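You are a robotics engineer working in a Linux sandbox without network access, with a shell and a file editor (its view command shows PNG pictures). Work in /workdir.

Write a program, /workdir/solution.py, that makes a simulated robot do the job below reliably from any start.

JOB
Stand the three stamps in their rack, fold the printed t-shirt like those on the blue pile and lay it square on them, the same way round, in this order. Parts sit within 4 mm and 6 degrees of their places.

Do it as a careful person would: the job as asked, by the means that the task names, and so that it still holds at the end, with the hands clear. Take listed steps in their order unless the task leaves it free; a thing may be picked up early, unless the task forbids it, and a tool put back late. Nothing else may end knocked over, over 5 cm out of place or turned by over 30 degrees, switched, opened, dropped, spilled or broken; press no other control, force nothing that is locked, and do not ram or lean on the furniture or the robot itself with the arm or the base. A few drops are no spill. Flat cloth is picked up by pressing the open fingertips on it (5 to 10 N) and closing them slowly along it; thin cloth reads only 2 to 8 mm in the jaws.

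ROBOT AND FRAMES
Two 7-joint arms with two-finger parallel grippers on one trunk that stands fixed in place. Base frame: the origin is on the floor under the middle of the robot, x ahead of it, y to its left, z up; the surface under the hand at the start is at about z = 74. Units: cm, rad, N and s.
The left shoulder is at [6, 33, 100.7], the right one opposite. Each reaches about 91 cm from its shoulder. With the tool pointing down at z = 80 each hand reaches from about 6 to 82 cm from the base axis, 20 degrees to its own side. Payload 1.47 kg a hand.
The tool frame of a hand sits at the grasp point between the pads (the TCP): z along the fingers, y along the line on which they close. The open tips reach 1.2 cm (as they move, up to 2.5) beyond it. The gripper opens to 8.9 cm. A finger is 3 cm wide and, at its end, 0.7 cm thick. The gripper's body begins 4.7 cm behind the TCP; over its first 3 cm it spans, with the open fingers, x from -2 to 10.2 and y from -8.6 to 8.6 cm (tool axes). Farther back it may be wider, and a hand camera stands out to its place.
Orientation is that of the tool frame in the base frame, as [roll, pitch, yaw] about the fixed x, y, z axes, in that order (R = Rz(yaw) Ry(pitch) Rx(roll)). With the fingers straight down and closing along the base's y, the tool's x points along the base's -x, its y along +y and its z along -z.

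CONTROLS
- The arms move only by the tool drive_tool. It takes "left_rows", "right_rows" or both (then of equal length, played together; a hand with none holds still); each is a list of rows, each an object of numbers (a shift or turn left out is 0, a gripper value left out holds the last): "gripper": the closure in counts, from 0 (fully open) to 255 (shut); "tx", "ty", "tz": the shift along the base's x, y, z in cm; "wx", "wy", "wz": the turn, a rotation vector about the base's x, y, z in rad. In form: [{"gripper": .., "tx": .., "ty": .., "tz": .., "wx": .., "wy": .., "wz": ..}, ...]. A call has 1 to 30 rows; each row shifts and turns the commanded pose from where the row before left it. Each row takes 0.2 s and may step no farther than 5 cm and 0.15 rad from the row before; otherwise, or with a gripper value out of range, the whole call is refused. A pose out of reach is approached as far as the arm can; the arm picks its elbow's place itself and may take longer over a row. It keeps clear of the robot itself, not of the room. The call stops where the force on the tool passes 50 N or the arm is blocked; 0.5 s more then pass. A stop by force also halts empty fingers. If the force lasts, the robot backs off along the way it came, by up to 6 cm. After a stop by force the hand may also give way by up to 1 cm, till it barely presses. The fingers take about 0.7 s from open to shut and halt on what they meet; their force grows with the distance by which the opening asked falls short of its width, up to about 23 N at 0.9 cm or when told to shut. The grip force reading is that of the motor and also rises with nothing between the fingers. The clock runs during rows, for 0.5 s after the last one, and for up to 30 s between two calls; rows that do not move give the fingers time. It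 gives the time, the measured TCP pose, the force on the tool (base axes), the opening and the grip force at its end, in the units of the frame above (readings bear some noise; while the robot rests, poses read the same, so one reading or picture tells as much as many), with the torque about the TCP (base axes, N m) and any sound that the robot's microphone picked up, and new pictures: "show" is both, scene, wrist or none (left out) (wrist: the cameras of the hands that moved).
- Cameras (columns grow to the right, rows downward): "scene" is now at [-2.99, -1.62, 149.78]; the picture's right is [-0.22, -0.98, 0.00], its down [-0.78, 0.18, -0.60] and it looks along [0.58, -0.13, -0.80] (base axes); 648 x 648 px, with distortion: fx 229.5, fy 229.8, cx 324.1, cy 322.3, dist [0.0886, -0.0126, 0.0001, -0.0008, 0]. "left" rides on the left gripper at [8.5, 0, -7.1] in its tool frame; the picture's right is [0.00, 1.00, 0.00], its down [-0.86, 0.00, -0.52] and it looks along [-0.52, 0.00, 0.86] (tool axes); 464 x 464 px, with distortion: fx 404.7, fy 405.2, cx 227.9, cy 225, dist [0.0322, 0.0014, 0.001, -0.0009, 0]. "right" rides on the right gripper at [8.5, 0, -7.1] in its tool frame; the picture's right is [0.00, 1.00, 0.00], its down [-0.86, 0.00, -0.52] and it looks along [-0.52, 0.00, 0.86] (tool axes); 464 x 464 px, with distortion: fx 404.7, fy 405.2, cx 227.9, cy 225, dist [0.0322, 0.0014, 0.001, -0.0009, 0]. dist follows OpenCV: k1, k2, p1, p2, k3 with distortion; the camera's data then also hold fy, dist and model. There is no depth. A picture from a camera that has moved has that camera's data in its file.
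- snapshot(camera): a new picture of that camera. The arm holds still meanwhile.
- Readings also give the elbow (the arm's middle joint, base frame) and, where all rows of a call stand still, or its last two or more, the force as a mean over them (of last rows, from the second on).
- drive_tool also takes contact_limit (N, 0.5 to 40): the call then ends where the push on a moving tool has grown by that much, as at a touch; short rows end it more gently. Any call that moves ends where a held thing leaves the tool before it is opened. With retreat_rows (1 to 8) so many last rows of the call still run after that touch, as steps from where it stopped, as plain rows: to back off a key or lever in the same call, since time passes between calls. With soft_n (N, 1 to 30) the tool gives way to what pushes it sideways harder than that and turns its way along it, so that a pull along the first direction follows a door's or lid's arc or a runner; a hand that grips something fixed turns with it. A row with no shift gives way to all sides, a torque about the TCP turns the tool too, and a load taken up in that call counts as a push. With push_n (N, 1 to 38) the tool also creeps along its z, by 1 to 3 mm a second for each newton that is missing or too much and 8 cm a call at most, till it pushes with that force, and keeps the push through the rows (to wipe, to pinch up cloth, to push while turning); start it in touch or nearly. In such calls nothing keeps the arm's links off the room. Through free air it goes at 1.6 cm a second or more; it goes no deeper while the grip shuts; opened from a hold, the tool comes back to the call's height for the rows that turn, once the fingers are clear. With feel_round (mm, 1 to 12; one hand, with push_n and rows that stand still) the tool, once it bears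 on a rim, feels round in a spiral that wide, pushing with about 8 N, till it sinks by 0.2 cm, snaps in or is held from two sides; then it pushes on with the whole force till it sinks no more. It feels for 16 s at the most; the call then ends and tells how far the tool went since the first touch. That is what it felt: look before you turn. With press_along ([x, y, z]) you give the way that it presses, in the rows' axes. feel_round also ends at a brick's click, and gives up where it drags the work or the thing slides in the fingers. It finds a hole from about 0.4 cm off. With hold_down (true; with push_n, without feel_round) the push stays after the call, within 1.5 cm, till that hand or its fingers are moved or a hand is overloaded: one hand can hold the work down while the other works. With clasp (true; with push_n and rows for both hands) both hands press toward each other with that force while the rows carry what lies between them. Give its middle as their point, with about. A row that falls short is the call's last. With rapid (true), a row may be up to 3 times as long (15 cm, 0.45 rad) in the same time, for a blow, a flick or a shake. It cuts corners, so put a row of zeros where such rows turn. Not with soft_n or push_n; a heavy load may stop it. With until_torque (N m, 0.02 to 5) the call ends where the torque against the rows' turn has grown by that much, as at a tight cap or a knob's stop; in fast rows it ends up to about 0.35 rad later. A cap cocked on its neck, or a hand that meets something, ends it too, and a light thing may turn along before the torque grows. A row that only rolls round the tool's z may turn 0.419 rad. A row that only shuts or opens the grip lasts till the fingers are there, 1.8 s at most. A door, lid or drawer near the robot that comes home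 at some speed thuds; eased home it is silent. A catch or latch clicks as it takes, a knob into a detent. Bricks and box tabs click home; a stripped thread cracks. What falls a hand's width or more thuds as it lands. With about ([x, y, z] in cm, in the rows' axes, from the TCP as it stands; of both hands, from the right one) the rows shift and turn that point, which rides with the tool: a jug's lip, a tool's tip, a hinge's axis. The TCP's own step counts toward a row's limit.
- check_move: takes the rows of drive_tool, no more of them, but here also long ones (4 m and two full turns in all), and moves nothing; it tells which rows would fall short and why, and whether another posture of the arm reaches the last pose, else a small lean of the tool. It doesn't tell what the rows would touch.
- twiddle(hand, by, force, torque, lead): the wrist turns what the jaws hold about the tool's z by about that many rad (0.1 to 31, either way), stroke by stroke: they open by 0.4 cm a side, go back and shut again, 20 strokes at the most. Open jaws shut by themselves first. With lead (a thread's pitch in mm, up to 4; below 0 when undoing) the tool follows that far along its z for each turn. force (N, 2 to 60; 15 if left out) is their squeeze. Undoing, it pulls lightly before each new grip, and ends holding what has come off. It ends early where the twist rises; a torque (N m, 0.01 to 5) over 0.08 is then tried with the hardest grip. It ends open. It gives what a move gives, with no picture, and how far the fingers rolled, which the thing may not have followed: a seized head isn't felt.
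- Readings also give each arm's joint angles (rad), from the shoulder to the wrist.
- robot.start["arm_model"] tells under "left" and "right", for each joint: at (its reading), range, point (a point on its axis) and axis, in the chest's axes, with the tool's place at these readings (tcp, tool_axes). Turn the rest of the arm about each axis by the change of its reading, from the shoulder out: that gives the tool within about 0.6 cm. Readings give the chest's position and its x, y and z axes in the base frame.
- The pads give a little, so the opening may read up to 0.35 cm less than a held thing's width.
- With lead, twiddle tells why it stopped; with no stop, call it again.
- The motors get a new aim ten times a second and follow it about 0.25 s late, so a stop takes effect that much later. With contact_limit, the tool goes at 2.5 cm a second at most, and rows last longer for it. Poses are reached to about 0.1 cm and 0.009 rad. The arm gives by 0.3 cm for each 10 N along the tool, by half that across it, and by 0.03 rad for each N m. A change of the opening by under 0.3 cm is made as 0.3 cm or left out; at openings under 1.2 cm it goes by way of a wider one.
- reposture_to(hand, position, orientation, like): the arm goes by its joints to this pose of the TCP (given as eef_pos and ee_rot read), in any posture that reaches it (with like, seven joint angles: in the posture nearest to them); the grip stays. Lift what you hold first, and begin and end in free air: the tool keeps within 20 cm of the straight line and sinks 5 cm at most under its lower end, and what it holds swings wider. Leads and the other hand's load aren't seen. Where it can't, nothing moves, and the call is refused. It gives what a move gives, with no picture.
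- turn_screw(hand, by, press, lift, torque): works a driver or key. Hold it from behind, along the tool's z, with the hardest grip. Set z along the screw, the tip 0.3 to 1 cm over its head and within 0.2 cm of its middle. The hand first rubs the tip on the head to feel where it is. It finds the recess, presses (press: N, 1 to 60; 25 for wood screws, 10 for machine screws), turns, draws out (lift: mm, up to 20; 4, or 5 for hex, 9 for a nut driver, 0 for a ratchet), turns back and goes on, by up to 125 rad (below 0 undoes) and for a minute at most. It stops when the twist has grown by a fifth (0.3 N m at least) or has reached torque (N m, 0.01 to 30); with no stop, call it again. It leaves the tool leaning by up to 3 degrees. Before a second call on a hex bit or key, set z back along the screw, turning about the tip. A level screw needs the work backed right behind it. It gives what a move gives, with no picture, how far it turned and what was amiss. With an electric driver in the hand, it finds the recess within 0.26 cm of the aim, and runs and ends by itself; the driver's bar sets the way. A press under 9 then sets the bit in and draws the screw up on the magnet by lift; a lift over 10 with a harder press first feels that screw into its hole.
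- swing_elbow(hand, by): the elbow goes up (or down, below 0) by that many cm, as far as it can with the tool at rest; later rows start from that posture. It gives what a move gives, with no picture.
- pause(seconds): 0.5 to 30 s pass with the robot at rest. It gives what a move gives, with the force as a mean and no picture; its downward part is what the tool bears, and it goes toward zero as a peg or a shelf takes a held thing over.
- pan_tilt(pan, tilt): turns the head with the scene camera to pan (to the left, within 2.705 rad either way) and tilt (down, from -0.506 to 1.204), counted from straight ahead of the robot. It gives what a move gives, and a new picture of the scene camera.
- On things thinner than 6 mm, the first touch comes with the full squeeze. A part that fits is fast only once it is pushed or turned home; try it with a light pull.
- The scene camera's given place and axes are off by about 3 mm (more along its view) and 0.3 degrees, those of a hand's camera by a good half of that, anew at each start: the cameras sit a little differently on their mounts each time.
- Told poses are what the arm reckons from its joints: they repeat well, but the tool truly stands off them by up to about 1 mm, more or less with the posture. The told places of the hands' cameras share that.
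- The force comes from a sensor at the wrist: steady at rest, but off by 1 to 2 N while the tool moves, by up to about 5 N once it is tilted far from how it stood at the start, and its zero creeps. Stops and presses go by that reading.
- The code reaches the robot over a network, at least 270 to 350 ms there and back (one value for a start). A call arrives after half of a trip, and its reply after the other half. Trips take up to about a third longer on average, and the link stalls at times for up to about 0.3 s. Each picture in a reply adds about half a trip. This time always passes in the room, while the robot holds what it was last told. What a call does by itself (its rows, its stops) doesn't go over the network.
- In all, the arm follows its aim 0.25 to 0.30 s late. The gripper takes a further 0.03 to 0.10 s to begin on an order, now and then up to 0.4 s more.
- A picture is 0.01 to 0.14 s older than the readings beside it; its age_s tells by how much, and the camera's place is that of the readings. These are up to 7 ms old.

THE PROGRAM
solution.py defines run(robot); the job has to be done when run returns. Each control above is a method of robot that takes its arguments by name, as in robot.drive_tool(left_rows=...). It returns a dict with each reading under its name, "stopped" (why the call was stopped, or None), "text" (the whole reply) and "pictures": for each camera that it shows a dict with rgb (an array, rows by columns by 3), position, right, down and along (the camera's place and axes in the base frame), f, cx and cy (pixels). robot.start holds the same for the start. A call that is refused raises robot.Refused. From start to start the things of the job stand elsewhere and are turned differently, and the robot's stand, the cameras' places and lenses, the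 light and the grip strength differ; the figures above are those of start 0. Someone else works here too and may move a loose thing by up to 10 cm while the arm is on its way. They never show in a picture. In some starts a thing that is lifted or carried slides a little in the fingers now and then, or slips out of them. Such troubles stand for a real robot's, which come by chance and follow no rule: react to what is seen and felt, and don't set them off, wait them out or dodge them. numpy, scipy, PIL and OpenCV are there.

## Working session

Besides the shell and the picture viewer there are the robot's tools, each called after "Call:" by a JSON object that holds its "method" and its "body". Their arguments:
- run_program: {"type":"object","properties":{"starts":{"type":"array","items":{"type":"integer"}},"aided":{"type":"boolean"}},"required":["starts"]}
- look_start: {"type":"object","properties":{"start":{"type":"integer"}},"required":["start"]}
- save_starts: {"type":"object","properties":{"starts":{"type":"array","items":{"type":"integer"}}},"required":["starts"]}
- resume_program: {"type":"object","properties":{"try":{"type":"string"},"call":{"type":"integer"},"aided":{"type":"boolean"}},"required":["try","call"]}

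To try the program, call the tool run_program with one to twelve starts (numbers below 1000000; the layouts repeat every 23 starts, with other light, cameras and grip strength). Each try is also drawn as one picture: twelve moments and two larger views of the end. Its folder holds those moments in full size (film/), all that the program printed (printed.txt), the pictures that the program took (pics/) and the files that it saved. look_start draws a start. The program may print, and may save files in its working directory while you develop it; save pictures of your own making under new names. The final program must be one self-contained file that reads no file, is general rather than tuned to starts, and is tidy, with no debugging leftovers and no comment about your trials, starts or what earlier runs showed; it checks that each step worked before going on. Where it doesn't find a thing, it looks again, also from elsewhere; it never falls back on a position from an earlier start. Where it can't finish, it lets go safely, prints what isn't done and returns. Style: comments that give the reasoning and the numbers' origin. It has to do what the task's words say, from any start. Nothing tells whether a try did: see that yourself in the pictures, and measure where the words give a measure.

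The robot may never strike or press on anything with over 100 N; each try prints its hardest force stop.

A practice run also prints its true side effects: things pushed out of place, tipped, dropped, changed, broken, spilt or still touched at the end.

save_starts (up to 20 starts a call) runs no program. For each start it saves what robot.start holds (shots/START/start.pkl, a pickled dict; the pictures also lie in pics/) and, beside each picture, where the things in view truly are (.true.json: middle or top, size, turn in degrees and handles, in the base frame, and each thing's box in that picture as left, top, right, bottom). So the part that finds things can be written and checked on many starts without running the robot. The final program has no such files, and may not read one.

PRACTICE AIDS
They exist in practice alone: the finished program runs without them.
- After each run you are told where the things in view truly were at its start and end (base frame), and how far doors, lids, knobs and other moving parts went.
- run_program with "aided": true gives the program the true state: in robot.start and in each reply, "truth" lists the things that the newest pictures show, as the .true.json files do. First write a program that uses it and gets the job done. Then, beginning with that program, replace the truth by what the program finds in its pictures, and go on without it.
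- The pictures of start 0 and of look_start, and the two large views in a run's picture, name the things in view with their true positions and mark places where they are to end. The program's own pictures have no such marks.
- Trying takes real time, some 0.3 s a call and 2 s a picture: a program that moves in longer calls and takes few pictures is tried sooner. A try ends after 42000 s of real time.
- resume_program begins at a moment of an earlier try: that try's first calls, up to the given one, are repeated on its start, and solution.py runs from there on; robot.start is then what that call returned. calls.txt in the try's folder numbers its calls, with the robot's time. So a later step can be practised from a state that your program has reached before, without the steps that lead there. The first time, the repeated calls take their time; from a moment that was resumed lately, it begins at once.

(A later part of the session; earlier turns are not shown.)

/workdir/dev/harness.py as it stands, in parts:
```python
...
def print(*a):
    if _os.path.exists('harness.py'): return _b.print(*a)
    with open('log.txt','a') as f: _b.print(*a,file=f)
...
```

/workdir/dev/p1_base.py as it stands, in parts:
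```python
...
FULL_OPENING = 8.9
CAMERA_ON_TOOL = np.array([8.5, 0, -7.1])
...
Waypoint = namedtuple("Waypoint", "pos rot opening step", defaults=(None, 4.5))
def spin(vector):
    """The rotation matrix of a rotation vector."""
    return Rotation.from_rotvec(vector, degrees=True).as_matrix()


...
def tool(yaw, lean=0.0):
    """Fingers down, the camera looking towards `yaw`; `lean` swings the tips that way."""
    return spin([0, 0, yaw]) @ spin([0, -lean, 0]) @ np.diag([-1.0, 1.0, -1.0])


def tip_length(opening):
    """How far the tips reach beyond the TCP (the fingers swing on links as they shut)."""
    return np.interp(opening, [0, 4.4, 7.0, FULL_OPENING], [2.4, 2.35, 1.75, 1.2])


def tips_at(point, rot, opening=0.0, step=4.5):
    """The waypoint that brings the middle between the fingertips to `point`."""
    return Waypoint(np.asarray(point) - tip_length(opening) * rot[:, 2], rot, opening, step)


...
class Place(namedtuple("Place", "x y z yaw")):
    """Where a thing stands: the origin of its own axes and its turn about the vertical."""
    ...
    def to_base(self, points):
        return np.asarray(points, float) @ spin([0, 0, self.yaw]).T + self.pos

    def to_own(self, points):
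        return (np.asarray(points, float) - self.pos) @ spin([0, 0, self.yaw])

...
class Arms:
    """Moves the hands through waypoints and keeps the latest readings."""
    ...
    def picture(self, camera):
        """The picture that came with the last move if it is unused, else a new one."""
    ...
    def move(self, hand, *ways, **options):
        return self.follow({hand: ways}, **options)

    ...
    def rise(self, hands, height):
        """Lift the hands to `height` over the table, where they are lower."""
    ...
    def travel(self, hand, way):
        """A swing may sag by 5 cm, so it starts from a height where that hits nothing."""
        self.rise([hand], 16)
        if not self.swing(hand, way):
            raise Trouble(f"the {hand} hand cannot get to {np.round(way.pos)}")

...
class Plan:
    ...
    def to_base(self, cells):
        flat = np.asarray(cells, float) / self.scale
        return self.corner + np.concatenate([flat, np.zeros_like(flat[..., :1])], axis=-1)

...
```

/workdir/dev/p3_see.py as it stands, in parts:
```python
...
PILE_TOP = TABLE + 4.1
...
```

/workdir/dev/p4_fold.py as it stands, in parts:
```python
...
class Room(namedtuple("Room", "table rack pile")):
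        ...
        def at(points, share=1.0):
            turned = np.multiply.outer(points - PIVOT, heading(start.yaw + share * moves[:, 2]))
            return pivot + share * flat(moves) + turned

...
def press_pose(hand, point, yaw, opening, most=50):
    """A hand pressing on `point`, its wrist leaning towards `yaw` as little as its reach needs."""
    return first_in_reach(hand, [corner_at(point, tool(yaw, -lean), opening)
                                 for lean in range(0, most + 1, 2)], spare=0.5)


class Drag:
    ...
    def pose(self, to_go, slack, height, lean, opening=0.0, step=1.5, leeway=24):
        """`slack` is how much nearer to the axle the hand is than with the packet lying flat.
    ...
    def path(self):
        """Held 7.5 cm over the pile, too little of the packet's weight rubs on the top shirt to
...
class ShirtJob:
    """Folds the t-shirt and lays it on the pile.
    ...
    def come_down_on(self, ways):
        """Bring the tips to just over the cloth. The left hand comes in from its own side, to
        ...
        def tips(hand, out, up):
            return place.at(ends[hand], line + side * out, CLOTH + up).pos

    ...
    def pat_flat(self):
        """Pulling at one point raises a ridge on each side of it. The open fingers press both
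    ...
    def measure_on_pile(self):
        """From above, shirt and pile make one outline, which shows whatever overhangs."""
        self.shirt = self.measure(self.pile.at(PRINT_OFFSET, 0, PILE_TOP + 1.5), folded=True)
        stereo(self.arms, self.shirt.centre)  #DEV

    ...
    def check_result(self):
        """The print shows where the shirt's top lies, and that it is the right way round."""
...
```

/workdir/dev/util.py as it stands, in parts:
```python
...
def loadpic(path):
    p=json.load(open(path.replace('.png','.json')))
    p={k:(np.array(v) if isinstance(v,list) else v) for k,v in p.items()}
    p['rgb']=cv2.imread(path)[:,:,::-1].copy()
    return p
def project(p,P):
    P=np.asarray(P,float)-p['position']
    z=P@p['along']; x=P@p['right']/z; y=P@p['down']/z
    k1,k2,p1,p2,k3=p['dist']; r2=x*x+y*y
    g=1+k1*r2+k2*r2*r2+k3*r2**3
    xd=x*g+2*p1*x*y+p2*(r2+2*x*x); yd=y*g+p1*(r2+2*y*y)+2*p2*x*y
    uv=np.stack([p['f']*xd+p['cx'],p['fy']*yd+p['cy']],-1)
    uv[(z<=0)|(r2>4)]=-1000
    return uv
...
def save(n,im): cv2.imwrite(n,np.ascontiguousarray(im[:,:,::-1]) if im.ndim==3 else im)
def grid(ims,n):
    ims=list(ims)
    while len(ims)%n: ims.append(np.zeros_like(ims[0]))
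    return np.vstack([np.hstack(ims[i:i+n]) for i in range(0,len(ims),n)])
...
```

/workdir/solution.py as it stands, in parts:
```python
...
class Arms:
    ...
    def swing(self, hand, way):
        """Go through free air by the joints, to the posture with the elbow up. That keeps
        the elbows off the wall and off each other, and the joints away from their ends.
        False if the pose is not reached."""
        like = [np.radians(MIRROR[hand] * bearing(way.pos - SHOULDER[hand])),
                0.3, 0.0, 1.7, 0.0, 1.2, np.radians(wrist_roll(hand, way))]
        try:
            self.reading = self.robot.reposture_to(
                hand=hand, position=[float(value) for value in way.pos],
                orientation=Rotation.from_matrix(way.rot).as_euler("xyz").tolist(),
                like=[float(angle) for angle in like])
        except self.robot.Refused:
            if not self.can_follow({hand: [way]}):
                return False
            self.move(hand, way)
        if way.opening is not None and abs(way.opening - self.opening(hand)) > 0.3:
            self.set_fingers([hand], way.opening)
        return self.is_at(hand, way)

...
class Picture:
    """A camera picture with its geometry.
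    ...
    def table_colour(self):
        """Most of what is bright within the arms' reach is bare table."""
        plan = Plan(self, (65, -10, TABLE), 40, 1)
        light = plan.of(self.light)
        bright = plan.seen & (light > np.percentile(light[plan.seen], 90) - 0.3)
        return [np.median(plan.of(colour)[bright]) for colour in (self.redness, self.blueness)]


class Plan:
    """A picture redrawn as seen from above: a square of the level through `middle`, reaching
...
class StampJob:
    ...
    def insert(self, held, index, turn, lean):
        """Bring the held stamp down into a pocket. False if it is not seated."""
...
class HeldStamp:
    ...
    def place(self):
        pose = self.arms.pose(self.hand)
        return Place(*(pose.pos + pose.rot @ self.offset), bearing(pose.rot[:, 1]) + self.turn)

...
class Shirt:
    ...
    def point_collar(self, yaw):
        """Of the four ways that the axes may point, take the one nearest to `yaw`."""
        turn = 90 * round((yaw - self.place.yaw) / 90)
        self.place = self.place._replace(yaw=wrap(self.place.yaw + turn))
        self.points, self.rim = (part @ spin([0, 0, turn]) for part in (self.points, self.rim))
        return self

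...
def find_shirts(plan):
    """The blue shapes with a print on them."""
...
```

View /workdir/dev/final024.png

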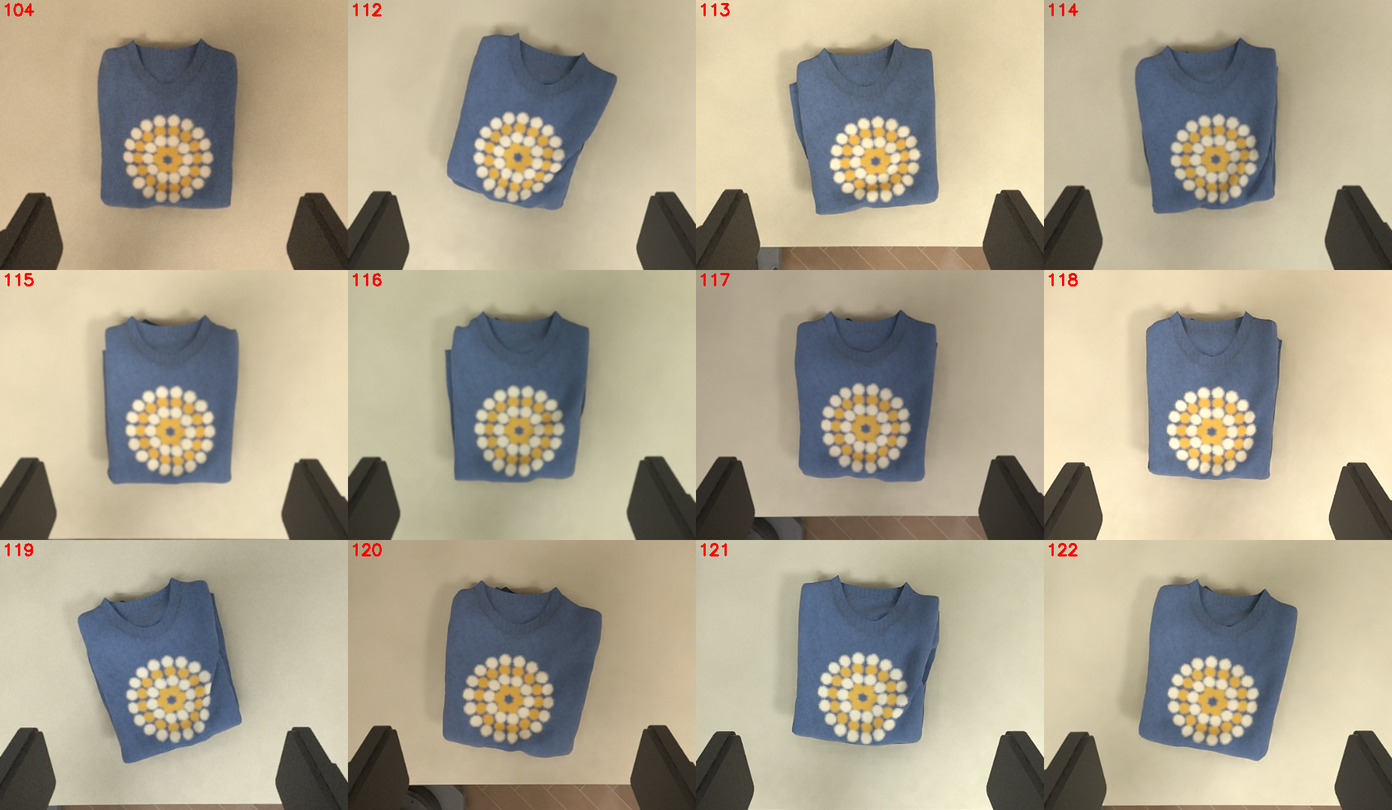

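View /workdir/dev/a.png

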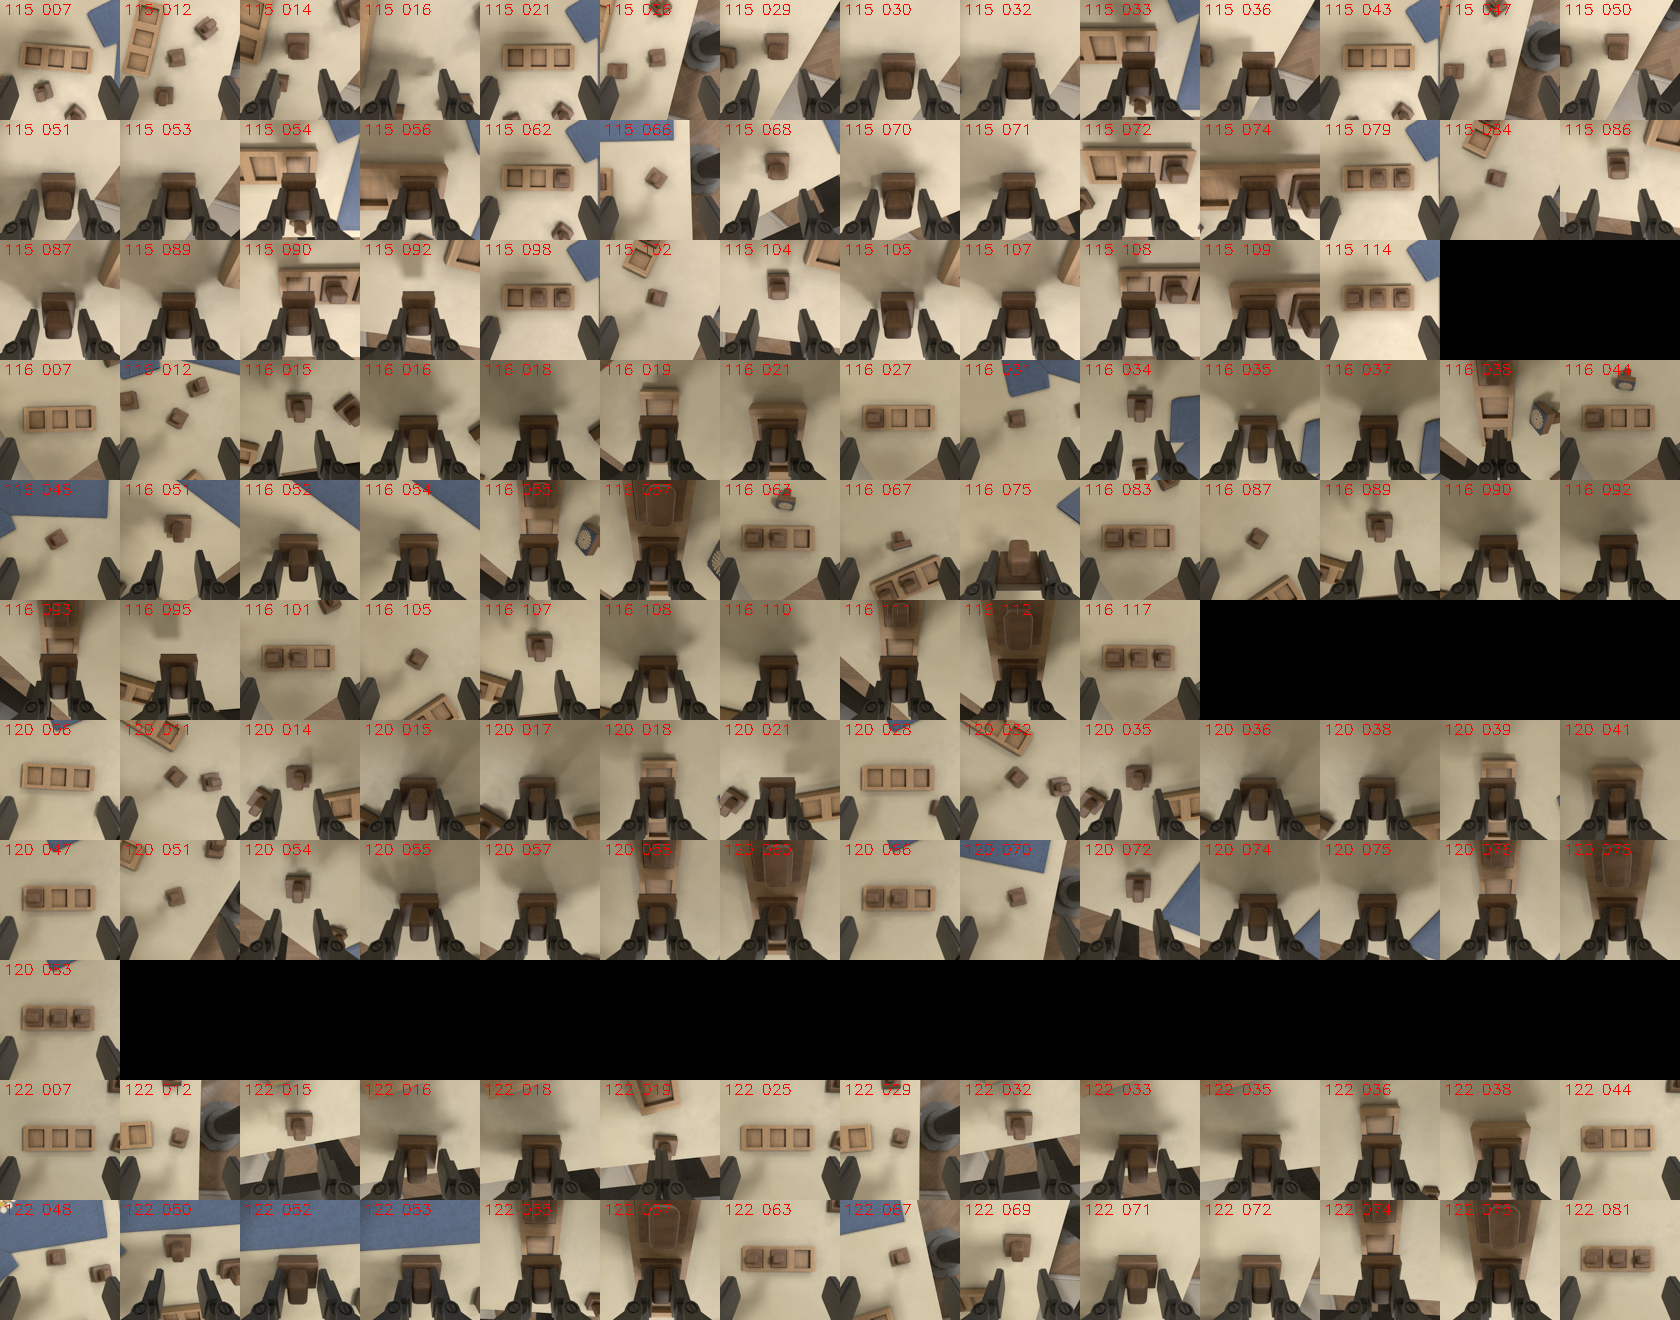

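```bash
cd /workdir/dev && cat > cre.py <<'EOF'
from util import *
import sys
from PIL import Image
ims=[]
for k in (-3,-2,-1):
  for s in sys.argv[2:]:
    fs=sorted(glob.glob(f'../runs/{sys.argv[1]}_start{s}/pics/*_right.png'))
    f=fs[k if k>-3 else -4]
    im=np.array(Image.open(f).convert('RGB')); im=(255*(im/255)**.6).astype(np.uint8)[50:370,70:390].copy()
    cv2.putText(im,f'{s} {f[-13:-10]}',(3,20),0,.7,(255,0,0),2); ims.append(im)
save('a.png',grid(ims,len(sys.argv)-2))
EOF
python cre.py 024 112 114 119 121 117
```

```text
(no output)
```

View /workdir/dev/a.png

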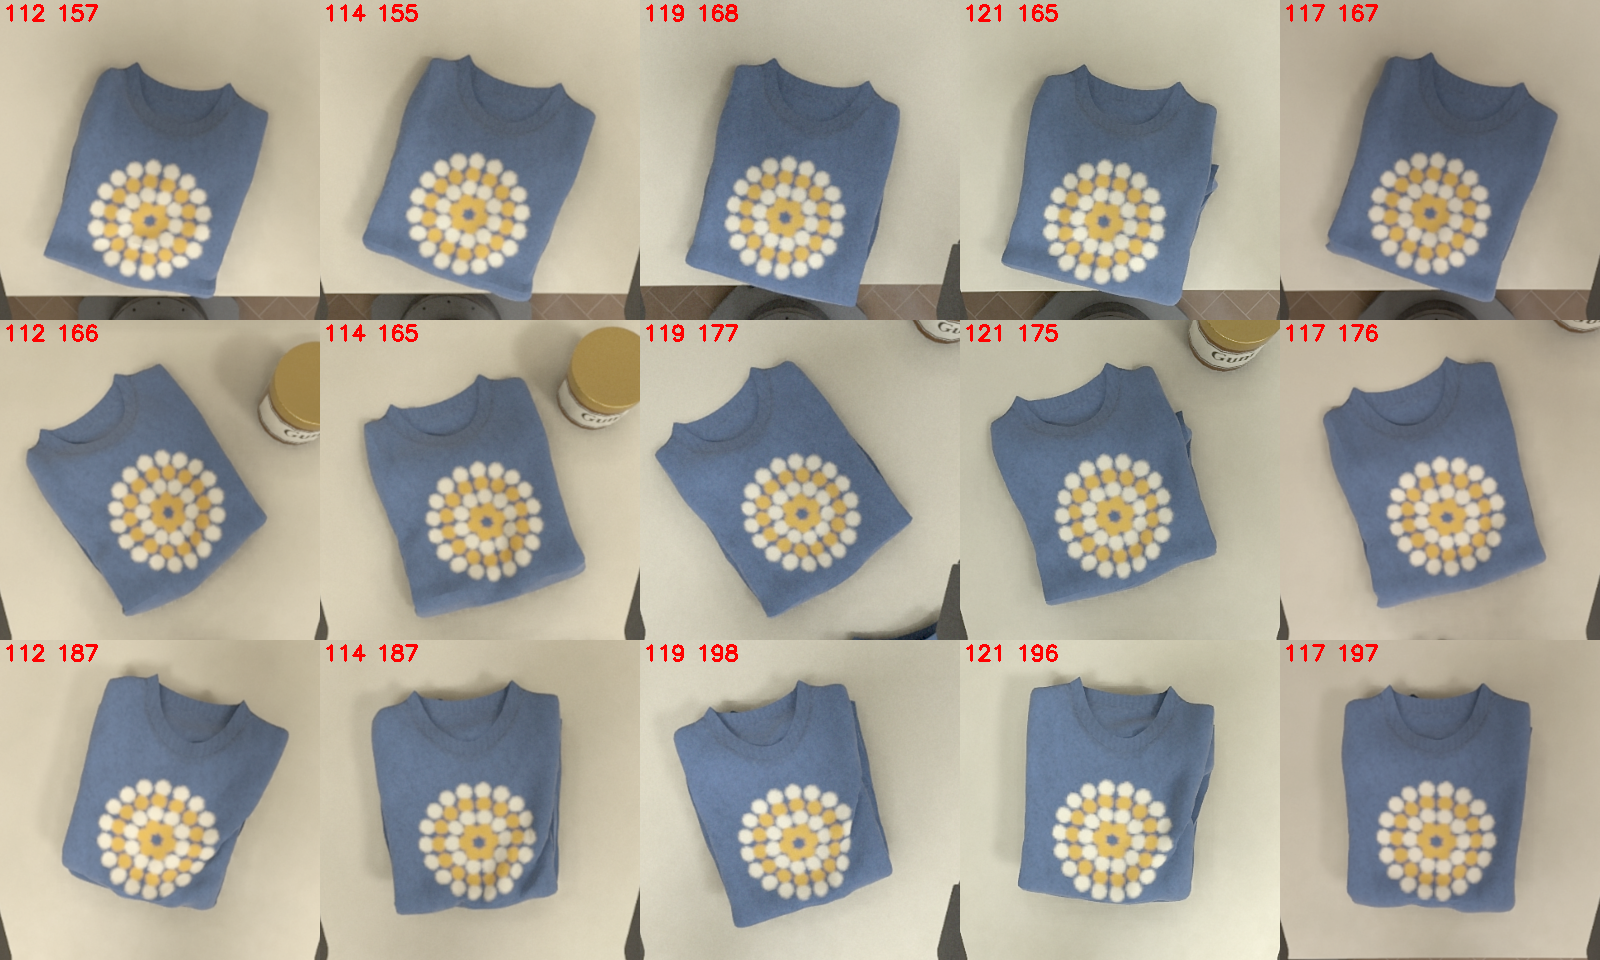

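```bash
cd /workdir/dev && cat > mkres.py <<'EOF'
"""Pile places, table colours and the call after the drag's release, for resumed tries."""
import sys; sys.path.insert(0,'/workdir/dev')
from util import *
import solution_v024 as S
out={}
for R in sys.argv[1:]:
    D='../runs/'+R
    tc={c:[float(v) for v in S.Picture(loadpic(f'{D}/pics/000_{c}.png')).table_colour()] for c in('left','right','scene')}
    f=sorted(glob.glob(D+'/pics/*_right.png'))[1]; p=loadpic(f); P=S.Picture(p,tc['right']); P.clear[280:,:75]=0; P.clear[280:,-85:]=0
    aim=p['position']+(S.PILE_TOP-p['position'][2])/p['along'][2]*p['along']
    sh=min(S.find_shirts(S.Plan(P,aim,42,6)),key=lambda s:np.linalg.norm(s.place.pos-aim)).point_collar(0)
    calls=[l.split() for l in open(D+'/calls.txt')]
    rep=[int(c[0]) for c in calls if c[3]=='reposture_to']
    out[R]=([round(float(v),2) for v in sh.centre],tc)
    print(R,out[R][0],' '.join(f'{c[0]}:{c[1]}{c[3][0]}' for c in calls[-24:-9]))
open('res_data.py','w').write('RES='+repr(out)+'\n')
EOF
cp ../solution.py solution_v024.py; cp p4_fold.py p4_v024.py; python mkres.py 024_start112 024_start114 024_start119 024_start121 024_start117 024_start120; cat e7.py | head -50
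```

```text
024_start112 [62.36, -48.69, 78.1, -14.25] 133:395.3d 134:397.1r 135:397.5s 136:400.4r 137:402.1d 138:404.0d 139:409.3d 140:416.3d 141:419.4d 142:422.1d 143:423.4d 144:426.9r 145:428.5d 146:430.4d 147:434.5d
024_start114 [61.34, -58.67, 78.1, -0.5] 133:389.6d 134:391.5r 135:391.8s 136:395.1r 137:396.8d 138:398.7d 139:404.0d 140:410.9d 141:413.6d 142:416.2d 143:417.6d 144:421.0r 145:422.7d 146:424.6d 147:428.8d
024_start119 [59.23, -65.96, 78.1, 14.5] 143:431.0d 144:432.6r 145:433.0s 146:435.6r 147:437.3d 148:439.2d 149:448.1d 150:455.1d 151:457.8d 152:460.5d 153:461.8d 154:463.8r 155:465.6d 156:467.4d 157:471.3d
024_start121 [59.76, -58.49, 78.1, -3.25] 143:417.6d 144:419.1r 145:419.5s 146:422.4r 147:424.1d 148:425.9d 149:434.8d 150:441.7d 151:444.4d 152:447.4d 153:449.3d 154:453.2r 155:455.0d 156:456.9d 157:460.7d
024_start117 [56.4, -48.71, 78.1, -5.5] 143:419.7d 144:421.9r 145:422.3s 146:425.1r 147:427.6d 148:429.6d 149:434.5d 150:441.5d 151:444.2d 152:447.1d 153:448.7d 154:452.9r 155:454.7d 156:456.6d 157:460.8d
024_start120 [56.11, -43.99, 78.1, -10.25] 169:479.5d 170:481.6r 171:482.0s 172:485.6r 173:487.1d 174:489.1d 175:497.9d 176:504.7d 177:508.5d 178:512.0d 179:513.5d 180:518.0r 181:519.6d 182:521.5d 183:525.7d
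def run(robot):
    robot=Spy(robot)
    arms=Arms(robot)
    key=robot.start['left_eef_pos'][0]
    mid={43.52:(55,-15),43.8:(58,-5),43.85:(48,-22),49.49:(50,-10)}[key]
    for lean in (0,12):
      for yaw in (10,-20,-40,-55,-70,-85):
        for h in HANDS: arms.park(h)
        P=Place(*mid,83,yaw)
        def W(h,d):
            s=1 if h=='left' else -1
            return tips_at(P.to_base((0,s*d,0)),tool(yaw-90*s,lean),3.5,1.0)
        try:
            arms.travel('right',W('right',6.5))
            w=W('left',6.5); w=w._replace(pos=w.pos+(-2,14,0)); arms.travel('left',w)
        except Trouble as e: print('RES',lean,yaw,e); continue
        res=[]
        for d in (6.5,4.5):
            arms.move('left',W('left',d)._replace(step=2)); res+=[np.linalg.norm(arms.pose('left').pos-W('left',d).pos),stretch('left',W('left',d))]
        note('RES',mid,lean,yaw,res,wrist_roll('left',w),wrist_roll('right',W('right',6.5)))
        arms.move('left',w._replace(step=4))
```

```bash
cd /workdir/dev && cat > e9.py <<'EOF'

def setup(robot):
    arms=Arms.__new__(Arms); arms.robot=robot; arms.reading=robot.start
    p=arms.pose('right'); tips=p.pos+2.4*p.rot[:,2]
    key=min(RES,key=lambda k: np.linalg.norm(Place(*RES[k][0]).to_base((-11,0,0))[:2]-tips[:2]))
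    print('key',key)
    arms.table_colour=RES[key][1]
    job=ShirtJob(arms,None,None); job.pile=Place(*RES[key][0])
    return arms,job

def views(arms,job):
    job.measure_on_pile()
    try: job.check_result()
    except Trouble as t: print(t)
    yaw=job.pile.yaw-150
    rot=tool(yaw,25); aim=job.pile.at(-2,0,PILE_TOP+1).pos
    for yaw in (job.pile.yaw-100,):
        rot=tool(yaw,28); look=rot@np.array([-.515,0,.857])
        way=Waypoint(aim-30*look-rot@CAMERA_ON_TOOL,rot)
        try: arms.travel('right',way); arms.picture('right')
        except Trouble as t: print(t)

def run(robot):
    arms,job=setup(robot)
    views(arms,job)
    variant(arms,job)
    views(arms,job)
EOF
cat > v.py <<'EOF'

def variant(arms,job):
    job.pat_flat()
EOF
cat > bres.sh <<'EOF'
cd /workdir/dev; cat p1_base.py p2_stamps.py p3_see.py p4_fold.py p5_run.py | grep -v "#DEV" | cat - res_data.py e9.py v.py > ../solution.py
EOF
cat > vw.py <<'EOF'
from util import *
import sys
from PIL import Image
cols=[]
for r in sys.argv[1:]:
  for R in sorted(glob.glob(f'../runs/{r}_*')):
    ims=[]
    for f in sorted(glob.glob(R+'/pics/*_right.png')):
        if '/000_' in f: continue
        im=np.array(Image.open(f).convert('RGB')); im=(255*(im/255)**.6).astype(np.uint8)
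        im=cv2.resize(im[60:370,60:400],(272,248),interpolation=cv2.INTER_AREA)
        cv2.putText(im,R[8:],(3,16),0,.5,(255,0,0),1); ims.append(im)
    cols.append(ims[-N:] if (N:=int(__import__('os').environ.get('N',4))) else ims)
n=max(map(len,cols))
save('a.png',np.hstack([np.vstack(c+[c[0]*0]*(n-len(c))) for c in cols]))
EOF
sh bres.sh; cd ..; python -c "import solution"
```

```text
(no output)
```

Call:
{"method": "resume_program", "body": {"try": "024_start121", "call": 153}}

```text
start 121: the program ran to its end; ended at 484 s after 19 calls; force stops 0; side effects: none; picture: runs/025_start121/film.png
truly, at the start (base frame, cm): stamp rack middle [71.0, 27.4, 75.0], turned -111.0 degrees; carved stamp middle [70.2, 15.3, 76.3], turned 98.0 degrees; carved stamp middle [57.0, 2.0, 76.3], turned -91.0 degrees; carved stamp middle [51.9, 19.0, 76.3], turned -20.0 degrees; printed t-shirt middle [65.1, -20.0, 74.2], its own corners (two of the hem, then the upper outer ends) [[42.0, -3.3, 74.2], [42.0, -36.6, 74.2], [76.6, -45.2, 74.3], [76.6, 5.2, 74.3]], the middle of its top edge [85.4, -20.0, 74.2], 100% lying open
truly, at the end (base frame, cm): stamp rack middle [70.5, 27.3, 75.0], turned -111.0 degrees; carved stamp middle [76.4, 25.1, 77.3], turned 70.0 degrees; carved stamp middle [70.6, 27.2, 77.3], turned -111.0 degrees; carved stamp middle [64.8, 29.5, 77.3], turned 69.0 degrees; printed t-shirt middle [59.5, -57.9, 79.4], its own corners (two of the hem, then the upper outer ends) [[68.4, -55.3, 78.9], [65.6, -62.6, 79.3], [65.7, -57.2, 78.9], [63.0, -62.9, 80.6]], the middle of its top edge [70.5, -58.6, 78.3], 27% lying open; folded blue t-shirt middle [59.7, -58.2, 77.1], turned -93.0 degrees; folded blue t-shirt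 middle [60.7, -59.4, 75.0], turned -95.0 degrees
key 024_start121
The t-shirt lies on the pile, with its edges up to 0.3 cm and its size 0.1 cm beyond the pile's, and its print 0.8 cm off theirs.
The t-shirt lies on the pile, with its edges up to 0.5 cm and its size 0.3 cm beyond the pile's, and its print 0.7 cm off theirs.
```

Call:
{"method": "resume_program", "body": {"try": "024_start119", "call": 153}}

```text
start 119: the program ran to its end; ended at 498 s after 19 calls; force stops 0; side effects: none; picture: runs/026_start119/film.png
truly, at the start (base frame, cm): stamp rack middle [65.5, 29.1, 75.0], turned -174.0 degrees; carved stamp middle [44.8, 11.5, 76.3], turned 112.0 degrees; carved stamp middle [55.7, -0.6, 76.3], turned -89.0 degrees; carved stamp middle [48.2, 4.2, 76.3], turned -172.0 degrees; printed t-shirt middle [65.1, -25.0, 74.2], its own corners (two of the hem, then the upper outer ends) [[42.0, -8.3, 74.2], [42.0, -41.6, 74.2], [76.6, -50.2, 74.3], [76.6, 0.2, 74.3]], the middle of its top edge [85.4, -25.0, 74.2], 100% lying open
truly, at the end (base frame, cm): stamp rack middle [65.0, 29.9, 75.0], turned -173.0 degrees; carved stamp middle [65.8, 23.7, 77.3], turned -172.0 degrees; carved stamp middle [65.1, 29.8, 77.3], turned 7.0 degrees; carved stamp middle [64.2, 36.0, 77.3], turned -174.0 degrees; printed t-shirt middle [57.8, -65.3, 79.3], its own corners (two of the hem, then the upper outer ends) [[64.8, -60.8, 79.3], [66.9, -65.4, 79.0], [63.1, -62.3, 79.6], [63.8, -69.3, 79.5]], the middle of its top edge [68.6, -61.8, 78.3], 27% lying open; folded blue t-shirt middle [59.1, -66.0, 77.1], turned -75.0 degrees; folded blue t-shirt middle [60.4, -65.8, 75.0], turned -78.0 degrees
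key 024_start119
The t-shirt lies on the pile, with its edges up to 1.3 cm and its size 0.4 cm beyond the pile's, and its print 1.2 cm off theirs.
The t-shirt lies on the pile, with its edges up to 1.4 cm and its size 0.4 cm beyond the pile's, and its print 1.2 cm off theirs.
```

Call:
{"method": "resume_program", "body": {"try": "024_start112", "call": 143}}

```text
start 112: the program ran to its end; ended at 462 s after 19 calls; force stops 0; side effects: none; picture: runs/027_start112/film.png
truly, at the start (base frame, cm): stamp rack middle [65.5, 32.0, 75.0], turned 27.0 degrees; carved stamp middle [38.5, 33.8, 76.3], turned 22.0 degrees; carved stamp middle [53.2, 17.2, 76.3], turned -131.0 degrees; carved stamp middle [42.7, 10.9, 76.3], turned -99.0 degrees; printed t-shirt middle [60.1, -10.0, 74.2], its own corners (two of the hem, then the upper outer ends) [[37.0, 6.7, 74.2], [37.0, -26.6, 74.2], [71.6, -35.2, 74.3], [71.6, 15.2, 74.3]], the middle of its top edge [80.4, -10.0, 74.2], 100% lying open
truly, at the end (base frame, cm): stamp rack middle [65.1, 31.9, 75.0], turned 28.0 degrees; carved stamp middle [62.3, 37.3, 77.3], turned 28.0 degrees; carved stamp middle [65.2, 31.9, 77.3], turned -153.0 degrees; carved stamp middle [68.0, 26.4, 77.3], turned -152.0 degrees; printed t-shirt middle [62.5, -48.5, 79.4], its own corners (two of the hem, then the upper outer ends) [[71.3, -47.5, 79.3], [67.8, -54.0, 79.9], [69.8, -48.2, 78.7], [64.0, -53.4, 79.7]], the middle of its top edge [73.2, -51.7, 78.2], 27% lying open; folded blue t-shirt middle [62.2, -48.4, 77.1], turned -104.0 degrees; folded blue t-shirt middle [63.0, -49.6, 75.0], turned -106.0 degrees; gum tin middle [100.5, -55.0, 77.5], turned -90.0 degrees
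key 024_start112
The t-shirt lies on the pile, with its edges up to 1.1 cm and its size 0.8 cm beyond the pile's, and its print 0.4 cm off theirs.
The t-shirt lies on the pile, with its edges up to 1.1 cm and its size 1.0 cm beyond the pile's, and its print 0.3 cm off theirs.
```

Call:
{"method": "resume_program", "body": {"try": "024_start114", "call": 143}}

```text
start 114: the program ran to its end; ended at 453 s after 19 calls; force stops 0; side effects: none; picture: runs/028_start114/film.png
truly, at the start (base frame, cm): stamp rack middle [62.8, 26.8, 75.0], turned -74.0 degrees; carved stamp middle [60.0, 6.9, 76.3], turned 127.0 degrees; carved stamp middle [51.1, 5.1, 76.3], turned -57.0 degrees; carved stamp middle [41.7, 3.8, 76.3], turned 88.0 degrees; printed t-shirt middle [60.1, -20.0, 74.2], its own corners (two of the hem, then the upper outer ends) [[37.0, -3.3, 74.2], [37.0, -36.6, 74.2], [71.6, -45.2, 74.3], [71.6, 5.2, 74.3]], the middle of its top edge [80.4, -20.0, 74.2], 100% lying open
truly, at the end (base frame, cm): stamp rack middle [62.4, 26.8, 75.0], turned -74.0 degrees; carved stamp middle [68.4, 28.5, 77.3], turned 105.0 degrees; carved stamp middle [62.4, 26.8, 77.3], turned -75.0 degrees; carved stamp middle [56.4, 25.1, 77.3], turned 106.0 degrees; printed t-shirt middle [60.2, -57.8, 79.3], its own corners (two of the hem, then the upper outer ends) [[67.4, -53.6, 79.1], [68.3, -60.2, 79.1], [66.7, -54.7, 78.7], [65.2, -61.9, 79.6]], the middle of its top edge [71.7, -57.0, 78.3], 28% lying open; folded blue t-shirt middle [61.1, -58.6, 77.1], turned -89.0 degrees; folded blue t-shirt middle [62.2, -59.3, 75.0], turned -91.0 degrees
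key 024_start114
The t-shirt lies on the pile, with its edges up to 1.5 cm and its size 0.9 cm beyond the pile's, and its print 0.5 cm off theirs.
The t-shirt lies on the pile, with its edges up to 1.5 cm and its size 0.9 cm beyond the pile's, and its print 0.5 cm off theirs.
```

```bash
cd /workdir/dev && python vw.py 025 026 027 028
```

```text
(no output)
```

View /workdir/dev/a.png

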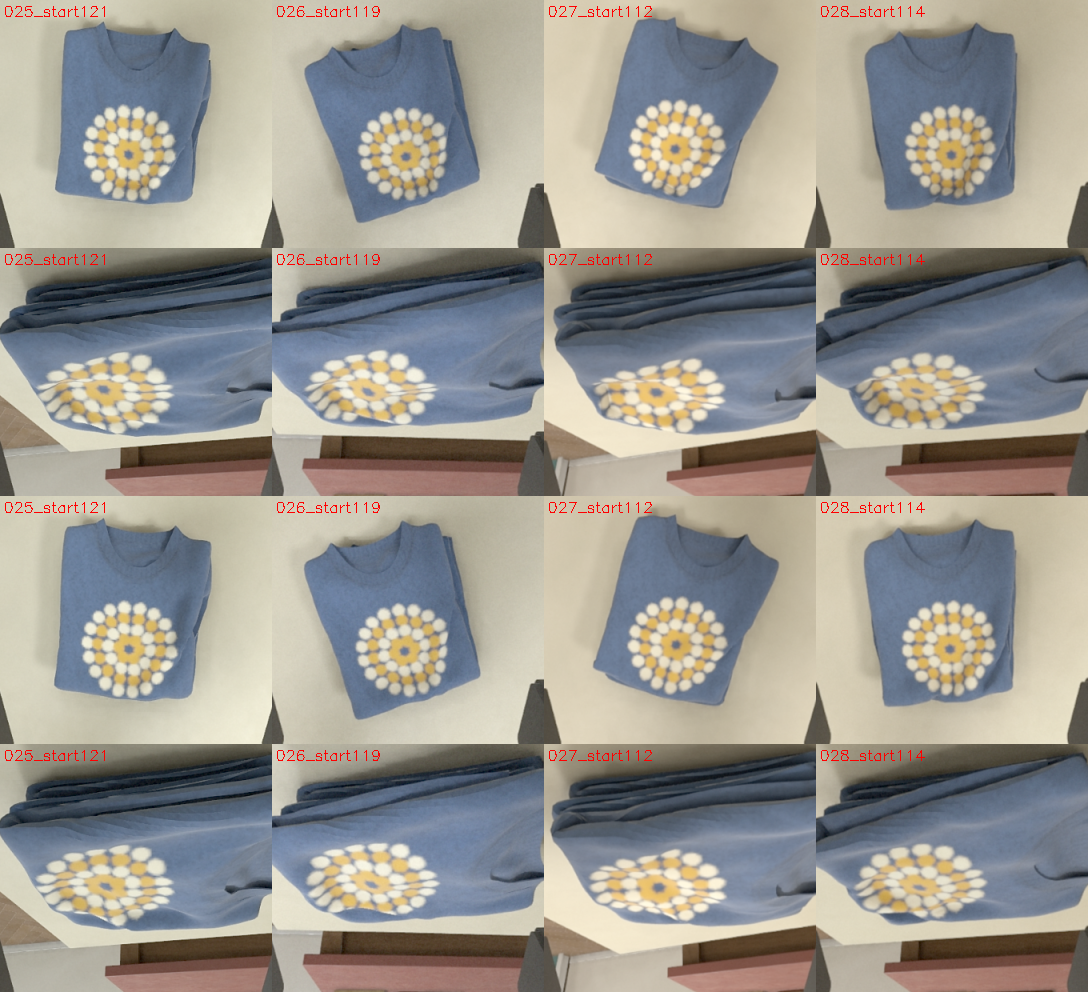

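```bash
cd /workdir/dev && python - <<'EOF'
s=open('e9.py').read()
s=s.replace("for yaw in (job.pile.yaw-100,):","for yaw in (15,):")
s=s.replace("""    views(arms,job)
    variant(arms,job)""","""    variant(arms,job)""")
open('e9.py','w').write(s)
s=open('vw.py').read()
s=s.replace("        cv2.putText","        if len(ims)%2: im=im[::-1,::-1].copy()\n        cv2.putText")
open('vw.py','w').write(s)
EOF
cat > v.py <<'EOF'

def spread(job, inner, angle, press=4, start=6.0):
    arms=job.arms
    first=job.pile.at(*inner,PILE_TOP+3,angle)
    mid=first.to_base((start/2,0,0))
    yaw=first.yaw+90
    yaw+=180*round((job.pile.yaw+180-yaw)/180)
    job.come_down_on({"right": press_pose("right", mid, yaw, start)})
    now=arms.pose("right"); out=spin([0,0,first.yaw])@[1,0,0]
    widths=[start]*10+list(np.linspace(start,FULL_OPENING,7))+[FULL_OPENING]
    arms.move("right", *[Waypoint(now.pos+(w-start)/2*out,now.rot,w) for w in widths], push_n=press, press_along=[0,0,-1])
    arms.rise(["right"],16)

def variant(arms,job):
    spread(job,(-3.5,-0.8),-112)
    views(arms,job)
    job.pat_flat()
EOF
sh bres.sh
```

```text
(no output)
```

Call:
{"method": "resume_program", "body": {"try": "024_start114", "call": 143}}

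```text
start 114: the program ran to its end; ended at 469 s after 23 calls; force stops 0; side effects: none; picture: runs/029_start114/film.png
truly, at the start (base frame, cm): stamp rack middle [62.8, 26.8, 75.0], turned -74.0 degrees; carved stamp middle [60.0, 6.9, 76.3], turned 127.0 degrees; carved stamp middle [51.1, 5.1, 76.3], turned -57.0 degrees; carved stamp middle [41.7, 3.8, 76.3], turned 88.0 degrees; printed t-shirt middle [60.1, -20.0, 74.2], its own corners (two of the hem, then the upper outer ends) [[37.0, -3.3, 74.2], [37.0, -36.6, 74.2], [71.6, -45.2, 74.3], [71.6, 5.2, 74.3]], the middle of its top edge [80.4, -20.0, 74.2], 100% lying open
truly, at the end (base frame, cm): stamp rack middle [62.4, 26.8, 75.0], turned -74.0 degrees; carved stamp middle [68.4, 28.5, 77.3], turned 105.0 degrees; carved stamp middle [62.4, 26.8, 77.3], turned -75.0 degrees; carved stamp middle [56.4, 25.1, 77.3], turned 106.0 degrees; printed t-shirt middle [60.2, -57.8, 79.3], its own corners (two of the hem, then the upper outer ends) [[67.4, -53.6, 79.1], [68.2, -60.2, 79.1], [66.6, -54.7, 78.7], [65.2, -61.9, 79.6]], the middle of its top edge [71.6, -57.0, 78.3], 28% lying open; folded blue t-shirt middle [61.1, -58.6, 77.1], turned -89.0 degrees; folded blue t-shirt middle [62.2, -59.3, 75.0], turned -91.0 degrees
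key 024_start114
The t-shirt lies on the pile, with its edges up to 1.5 cm and its size 0.9 cm beyond the pile's, and its print 0.6 cm off theirs.
The t-shirt lies on the pile, with its edges up to 1.5 cm and its size 0.9 cm beyond the pile's, and its print 0.6 cm off theirs.
```

Call:
{"method": "resume_program", "body": {"try": "024_start112", "call": 143}}

```text
start 112: the program ran to its end; ended at 476 s after 23 calls; force stops 0; side effects: none; picture: runs/030_start112/film.png
truly, at the start (base frame, cm): stamp rack middle [65.5, 32.0, 75.0], turned 27.0 degrees; carved stamp middle [38.5, 33.8, 76.3], turned 22.0 degrees; carved stamp middle [53.2, 17.2, 76.3], turned -131.0 degrees; carved stamp middle [42.7, 10.9, 76.3], turned -99.0 degrees; printed t-shirt middle [60.1, -10.0, 74.2], its own corners (two of the hem, then the upper outer ends) [[37.0, 6.7, 74.2], [37.0, -26.6, 74.2], [71.6, -35.2, 74.3], [71.6, 15.2, 74.3]], the middle of its top edge [80.4, -10.0, 74.2], 100% lying open
truly, at the end (base frame, cm): stamp rack middle [65.1, 31.9, 75.0], turned 28.0 degrees; carved stamp middle [62.3, 37.3, 77.3], turned 28.0 degrees; carved stamp middle [65.2, 31.9, 77.3], turned -153.0 degrees; carved stamp middle [68.0, 26.4, 77.3], turned -152.0 degrees; printed t-shirt middle [62.5, -48.5, 79.3], its own corners (two of the hem, then the upper outer ends) [[71.3, -47.5, 79.3], [67.8, -54.0, 79.9], [69.8, -48.2, 78.7], [64.0, -53.4, 79.7]], the middle of its top edge [73.2, -51.7, 78.2], 27% lying open; folded blue t-shirt middle [62.2, -48.4, 77.1], turned -104.0 degrees; folded blue t-shirt middle [63.0, -49.6, 75.0], turned -106.0 degrees
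key 024_start112
The t-shirt lies on the pile, with its edges up to 1.1 cm and its size 0.8 cm beyond the pile's, and its print 0.3 cm off theirs.
The t-shirt lies on the pile, with its edges up to 1.1 cm and its size 0.9 cm beyond the pile's, and its print 0.3 cm off theirs.
```

Call:
{"method": "resume_program", "body": {"try": "024_start119", "call": 153}}

```text
start 119: the program ran to its end; ended at 513 s after 23 calls; force stops 0; side effects: none; picture: runs/031_start119/film.png
truly, at the start (base frame, cm): stamp rack middle [65.5, 29.1, 75.0], turned -174.0 degrees; carved stamp middle [44.8, 11.5, 76.3], turned 112.0 degrees; carved stamp middle [55.7, -0.6, 76.3], turned -89.0 degrees; carved stamp middle [48.2, 4.2, 76.3], turned -172.0 degrees; printed t-shirt middle [65.1, -25.0, 74.2], its own corners (two of the hem, then the upper outer ends) [[42.0, -8.3, 74.2], [42.0, -41.6, 74.2], [76.6, -50.2, 74.3], [76.6, 0.2, 74.3]], the middle of its top edge [85.4, -25.0, 74.2], 100% lying open
truly, at the end (base frame, cm): stamp rack middle [65.0, 29.9, 75.0], turned -173.0 degrees; carved stamp middle [65.8, 23.7, 77.3], turned -172.0 degrees; carved stamp middle [65.1, 29.8, 77.3], turned 7.0 degrees; carved stamp middle [64.2, 36.0, 77.3], turned -174.0 degrees; printed t-shirt middle [57.7, -65.3, 79.3], its own corners (two of the hem, then the upper outer ends) [[64.8, -60.8, 79.3], [66.8, -65.4, 79.0], [63.1, -62.3, 79.6], [63.7, -69.3, 79.5]], the middle of its top edge [68.6, -61.8, 78.3], 27% lying open; folded blue t-shirt middle [59.1, -66.0, 77.1], turned -75.0 degrees; folded blue t-shirt middle [60.4, -65.8, 75.0], turned -78.0 degrees
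key 024_start119
The t-shirt lies on the pile, with its edges up to 1.3 cm and its size 0.3 cm beyond the pile's, and its print 1.1 cm off theirs.
The t-shirt lies on the pile, with its edges up to 1.4 cm and its size 0.4 cm beyond the pile's, and its print 1.2 cm off theirs.
```

Call:
{"method": "resume_program", "body": {"try": "024_start121", "call": 153}}

```text
start 121: the program ran to its end; ended at 496 s after 23 calls; force stops 0; side effects: none; picture: runs/032_start121/film.png
truly, at the start (base frame, cm): stamp rack middle [71.0, 27.4, 75.0], turned -111.0 degrees; carved stamp middle [70.2, 15.3, 76.3], turned 98.0 degrees; carved stamp middle [57.0, 2.0, 76.3], turned -91.0 degrees; carved stamp middle [51.9, 19.0, 76.3], turned -20.0 degrees; printed t-shirt middle [65.1, -20.0, 74.2], its own corners (two of the hem, then the upper outer ends) [[42.0, -3.3, 74.2], [42.0, -36.6, 74.2], [76.6, -45.2, 74.3], [76.6, 5.2, 74.3]], the middle of its top edge [85.4, -20.0, 74.2], 100% lying open
truly, at the end (base frame, cm): stamp rack middle [70.5, 27.3, 75.0], turned -111.0 degrees; carved stamp middle [76.4, 25.1, 77.3], turned 70.0 degrees; carved stamp middle [70.6, 27.2, 77.3], turned -111.0 degrees; carved stamp middle [64.8, 29.5, 77.3], turned 69.0 degrees; printed t-shirt middle [59.3, -58.3, 79.4], its own corners (two of the hem, then the upper outer ends) [[68.2, -55.5, 78.9], [65.3, -62.8, 79.2], [65.4, -57.4, 78.9], [62.8, -63.2, 80.6]], the middle of its top edge [70.4, -58.7, 78.3], 28% lying open; folded blue t-shirt middle [59.7, -58.2, 77.1], turned -93.0 degrees; folded blue t-shirt middle [60.7, -59.4, 75.0], turned -95.0 degrees
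key 024_start121
The t-shirt lies on the pile, with its edges up to 0.3 cm and its size 0.3 cm beyond the pile's, and its print 0.8 cm off theirs.
The t-shirt lies on the pile, with its edges up to 0.2 cm and its size 0.3 cm beyond the pile's, and its print 0.7 cm off theirs.
```

```bash
cd /workdir/dev && python vw.py 032 031 030 029
```

```text
(no output)
```

View /workdir/dev/a.png

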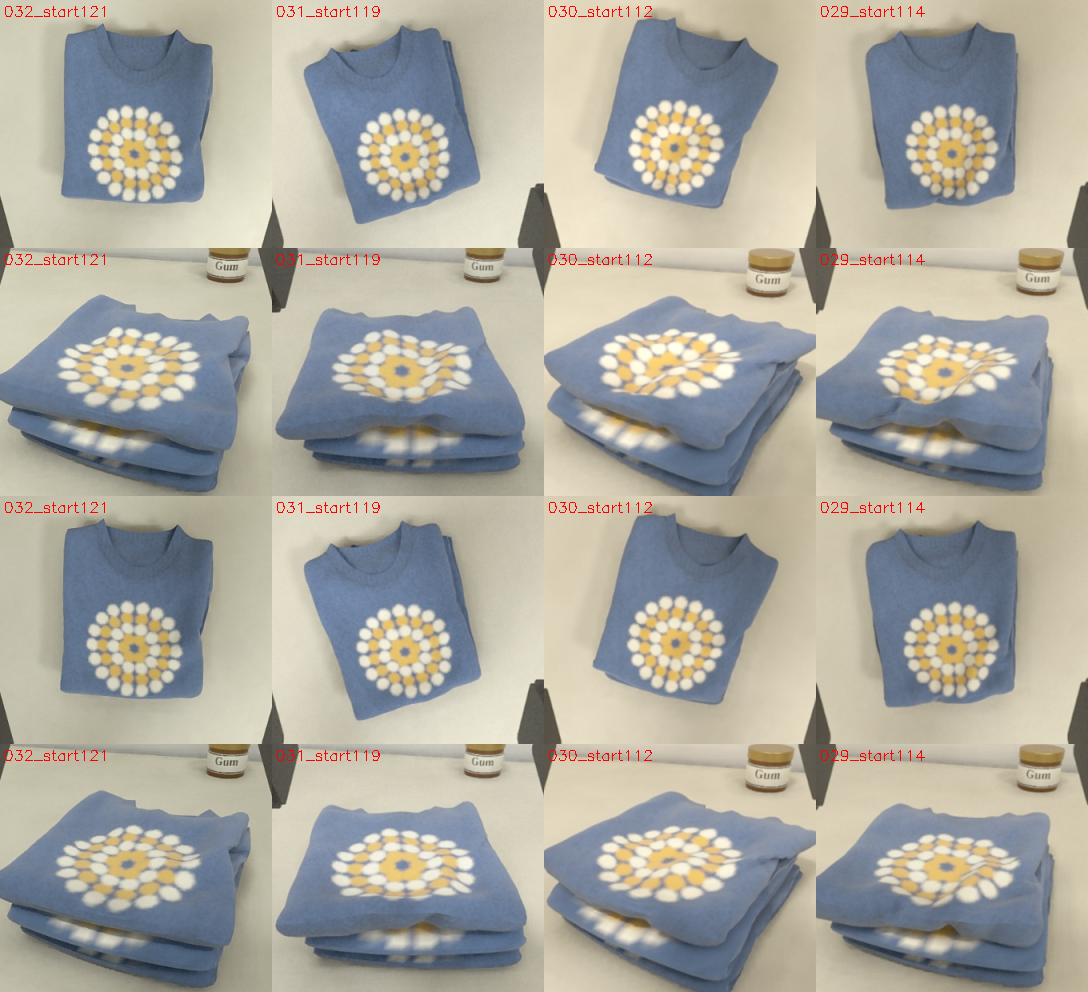

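```bash
cd /workdir/dev && cat > v.py <<'EOF'

def spread(job, inner, angle, press=5, start=6.0):
    arms=job.arms
    first=job.pile.at(*inner,PILE_TOP+3,angle)
    mid=first.to_base((start/2,0,0))
    yaw=first.yaw+90
    yaw+=180*round((job.pile.yaw+180-yaw)/180)
    job.come_down_on({"right": press_pose("right", mid, yaw, start)})
    now=arms.pose("right"); out=spin([0,0,first.yaw])@[1,0,0]
    tips=now.pos+tip_length(start)*now.rot[:,2]
    widths=[start]*12+list(np.linspace(start,FULL_OPENING,9))+[FULL_OPENING]
    arms.move("right", *[tips_at(tips+(w-start)/2*out,now.rot,w) for w in widths], push_n=press, press_along=[0,0,-1])
    p=arms.pose("right"); print(np.round(job.pile.to_own(p.pos+1.2*p.rot[:,2]),1),arms.reading['right_wrist_force'],np.round(p.rot[:,2],2))
    arms.rise(["right"],16)

def variant(arms,job):
    spread(job,(-3.5,-0.8),-112)
    views(arms,job)
    job.pat_flat()
EOF
sh bres.sh
```

```text
(no output)
```

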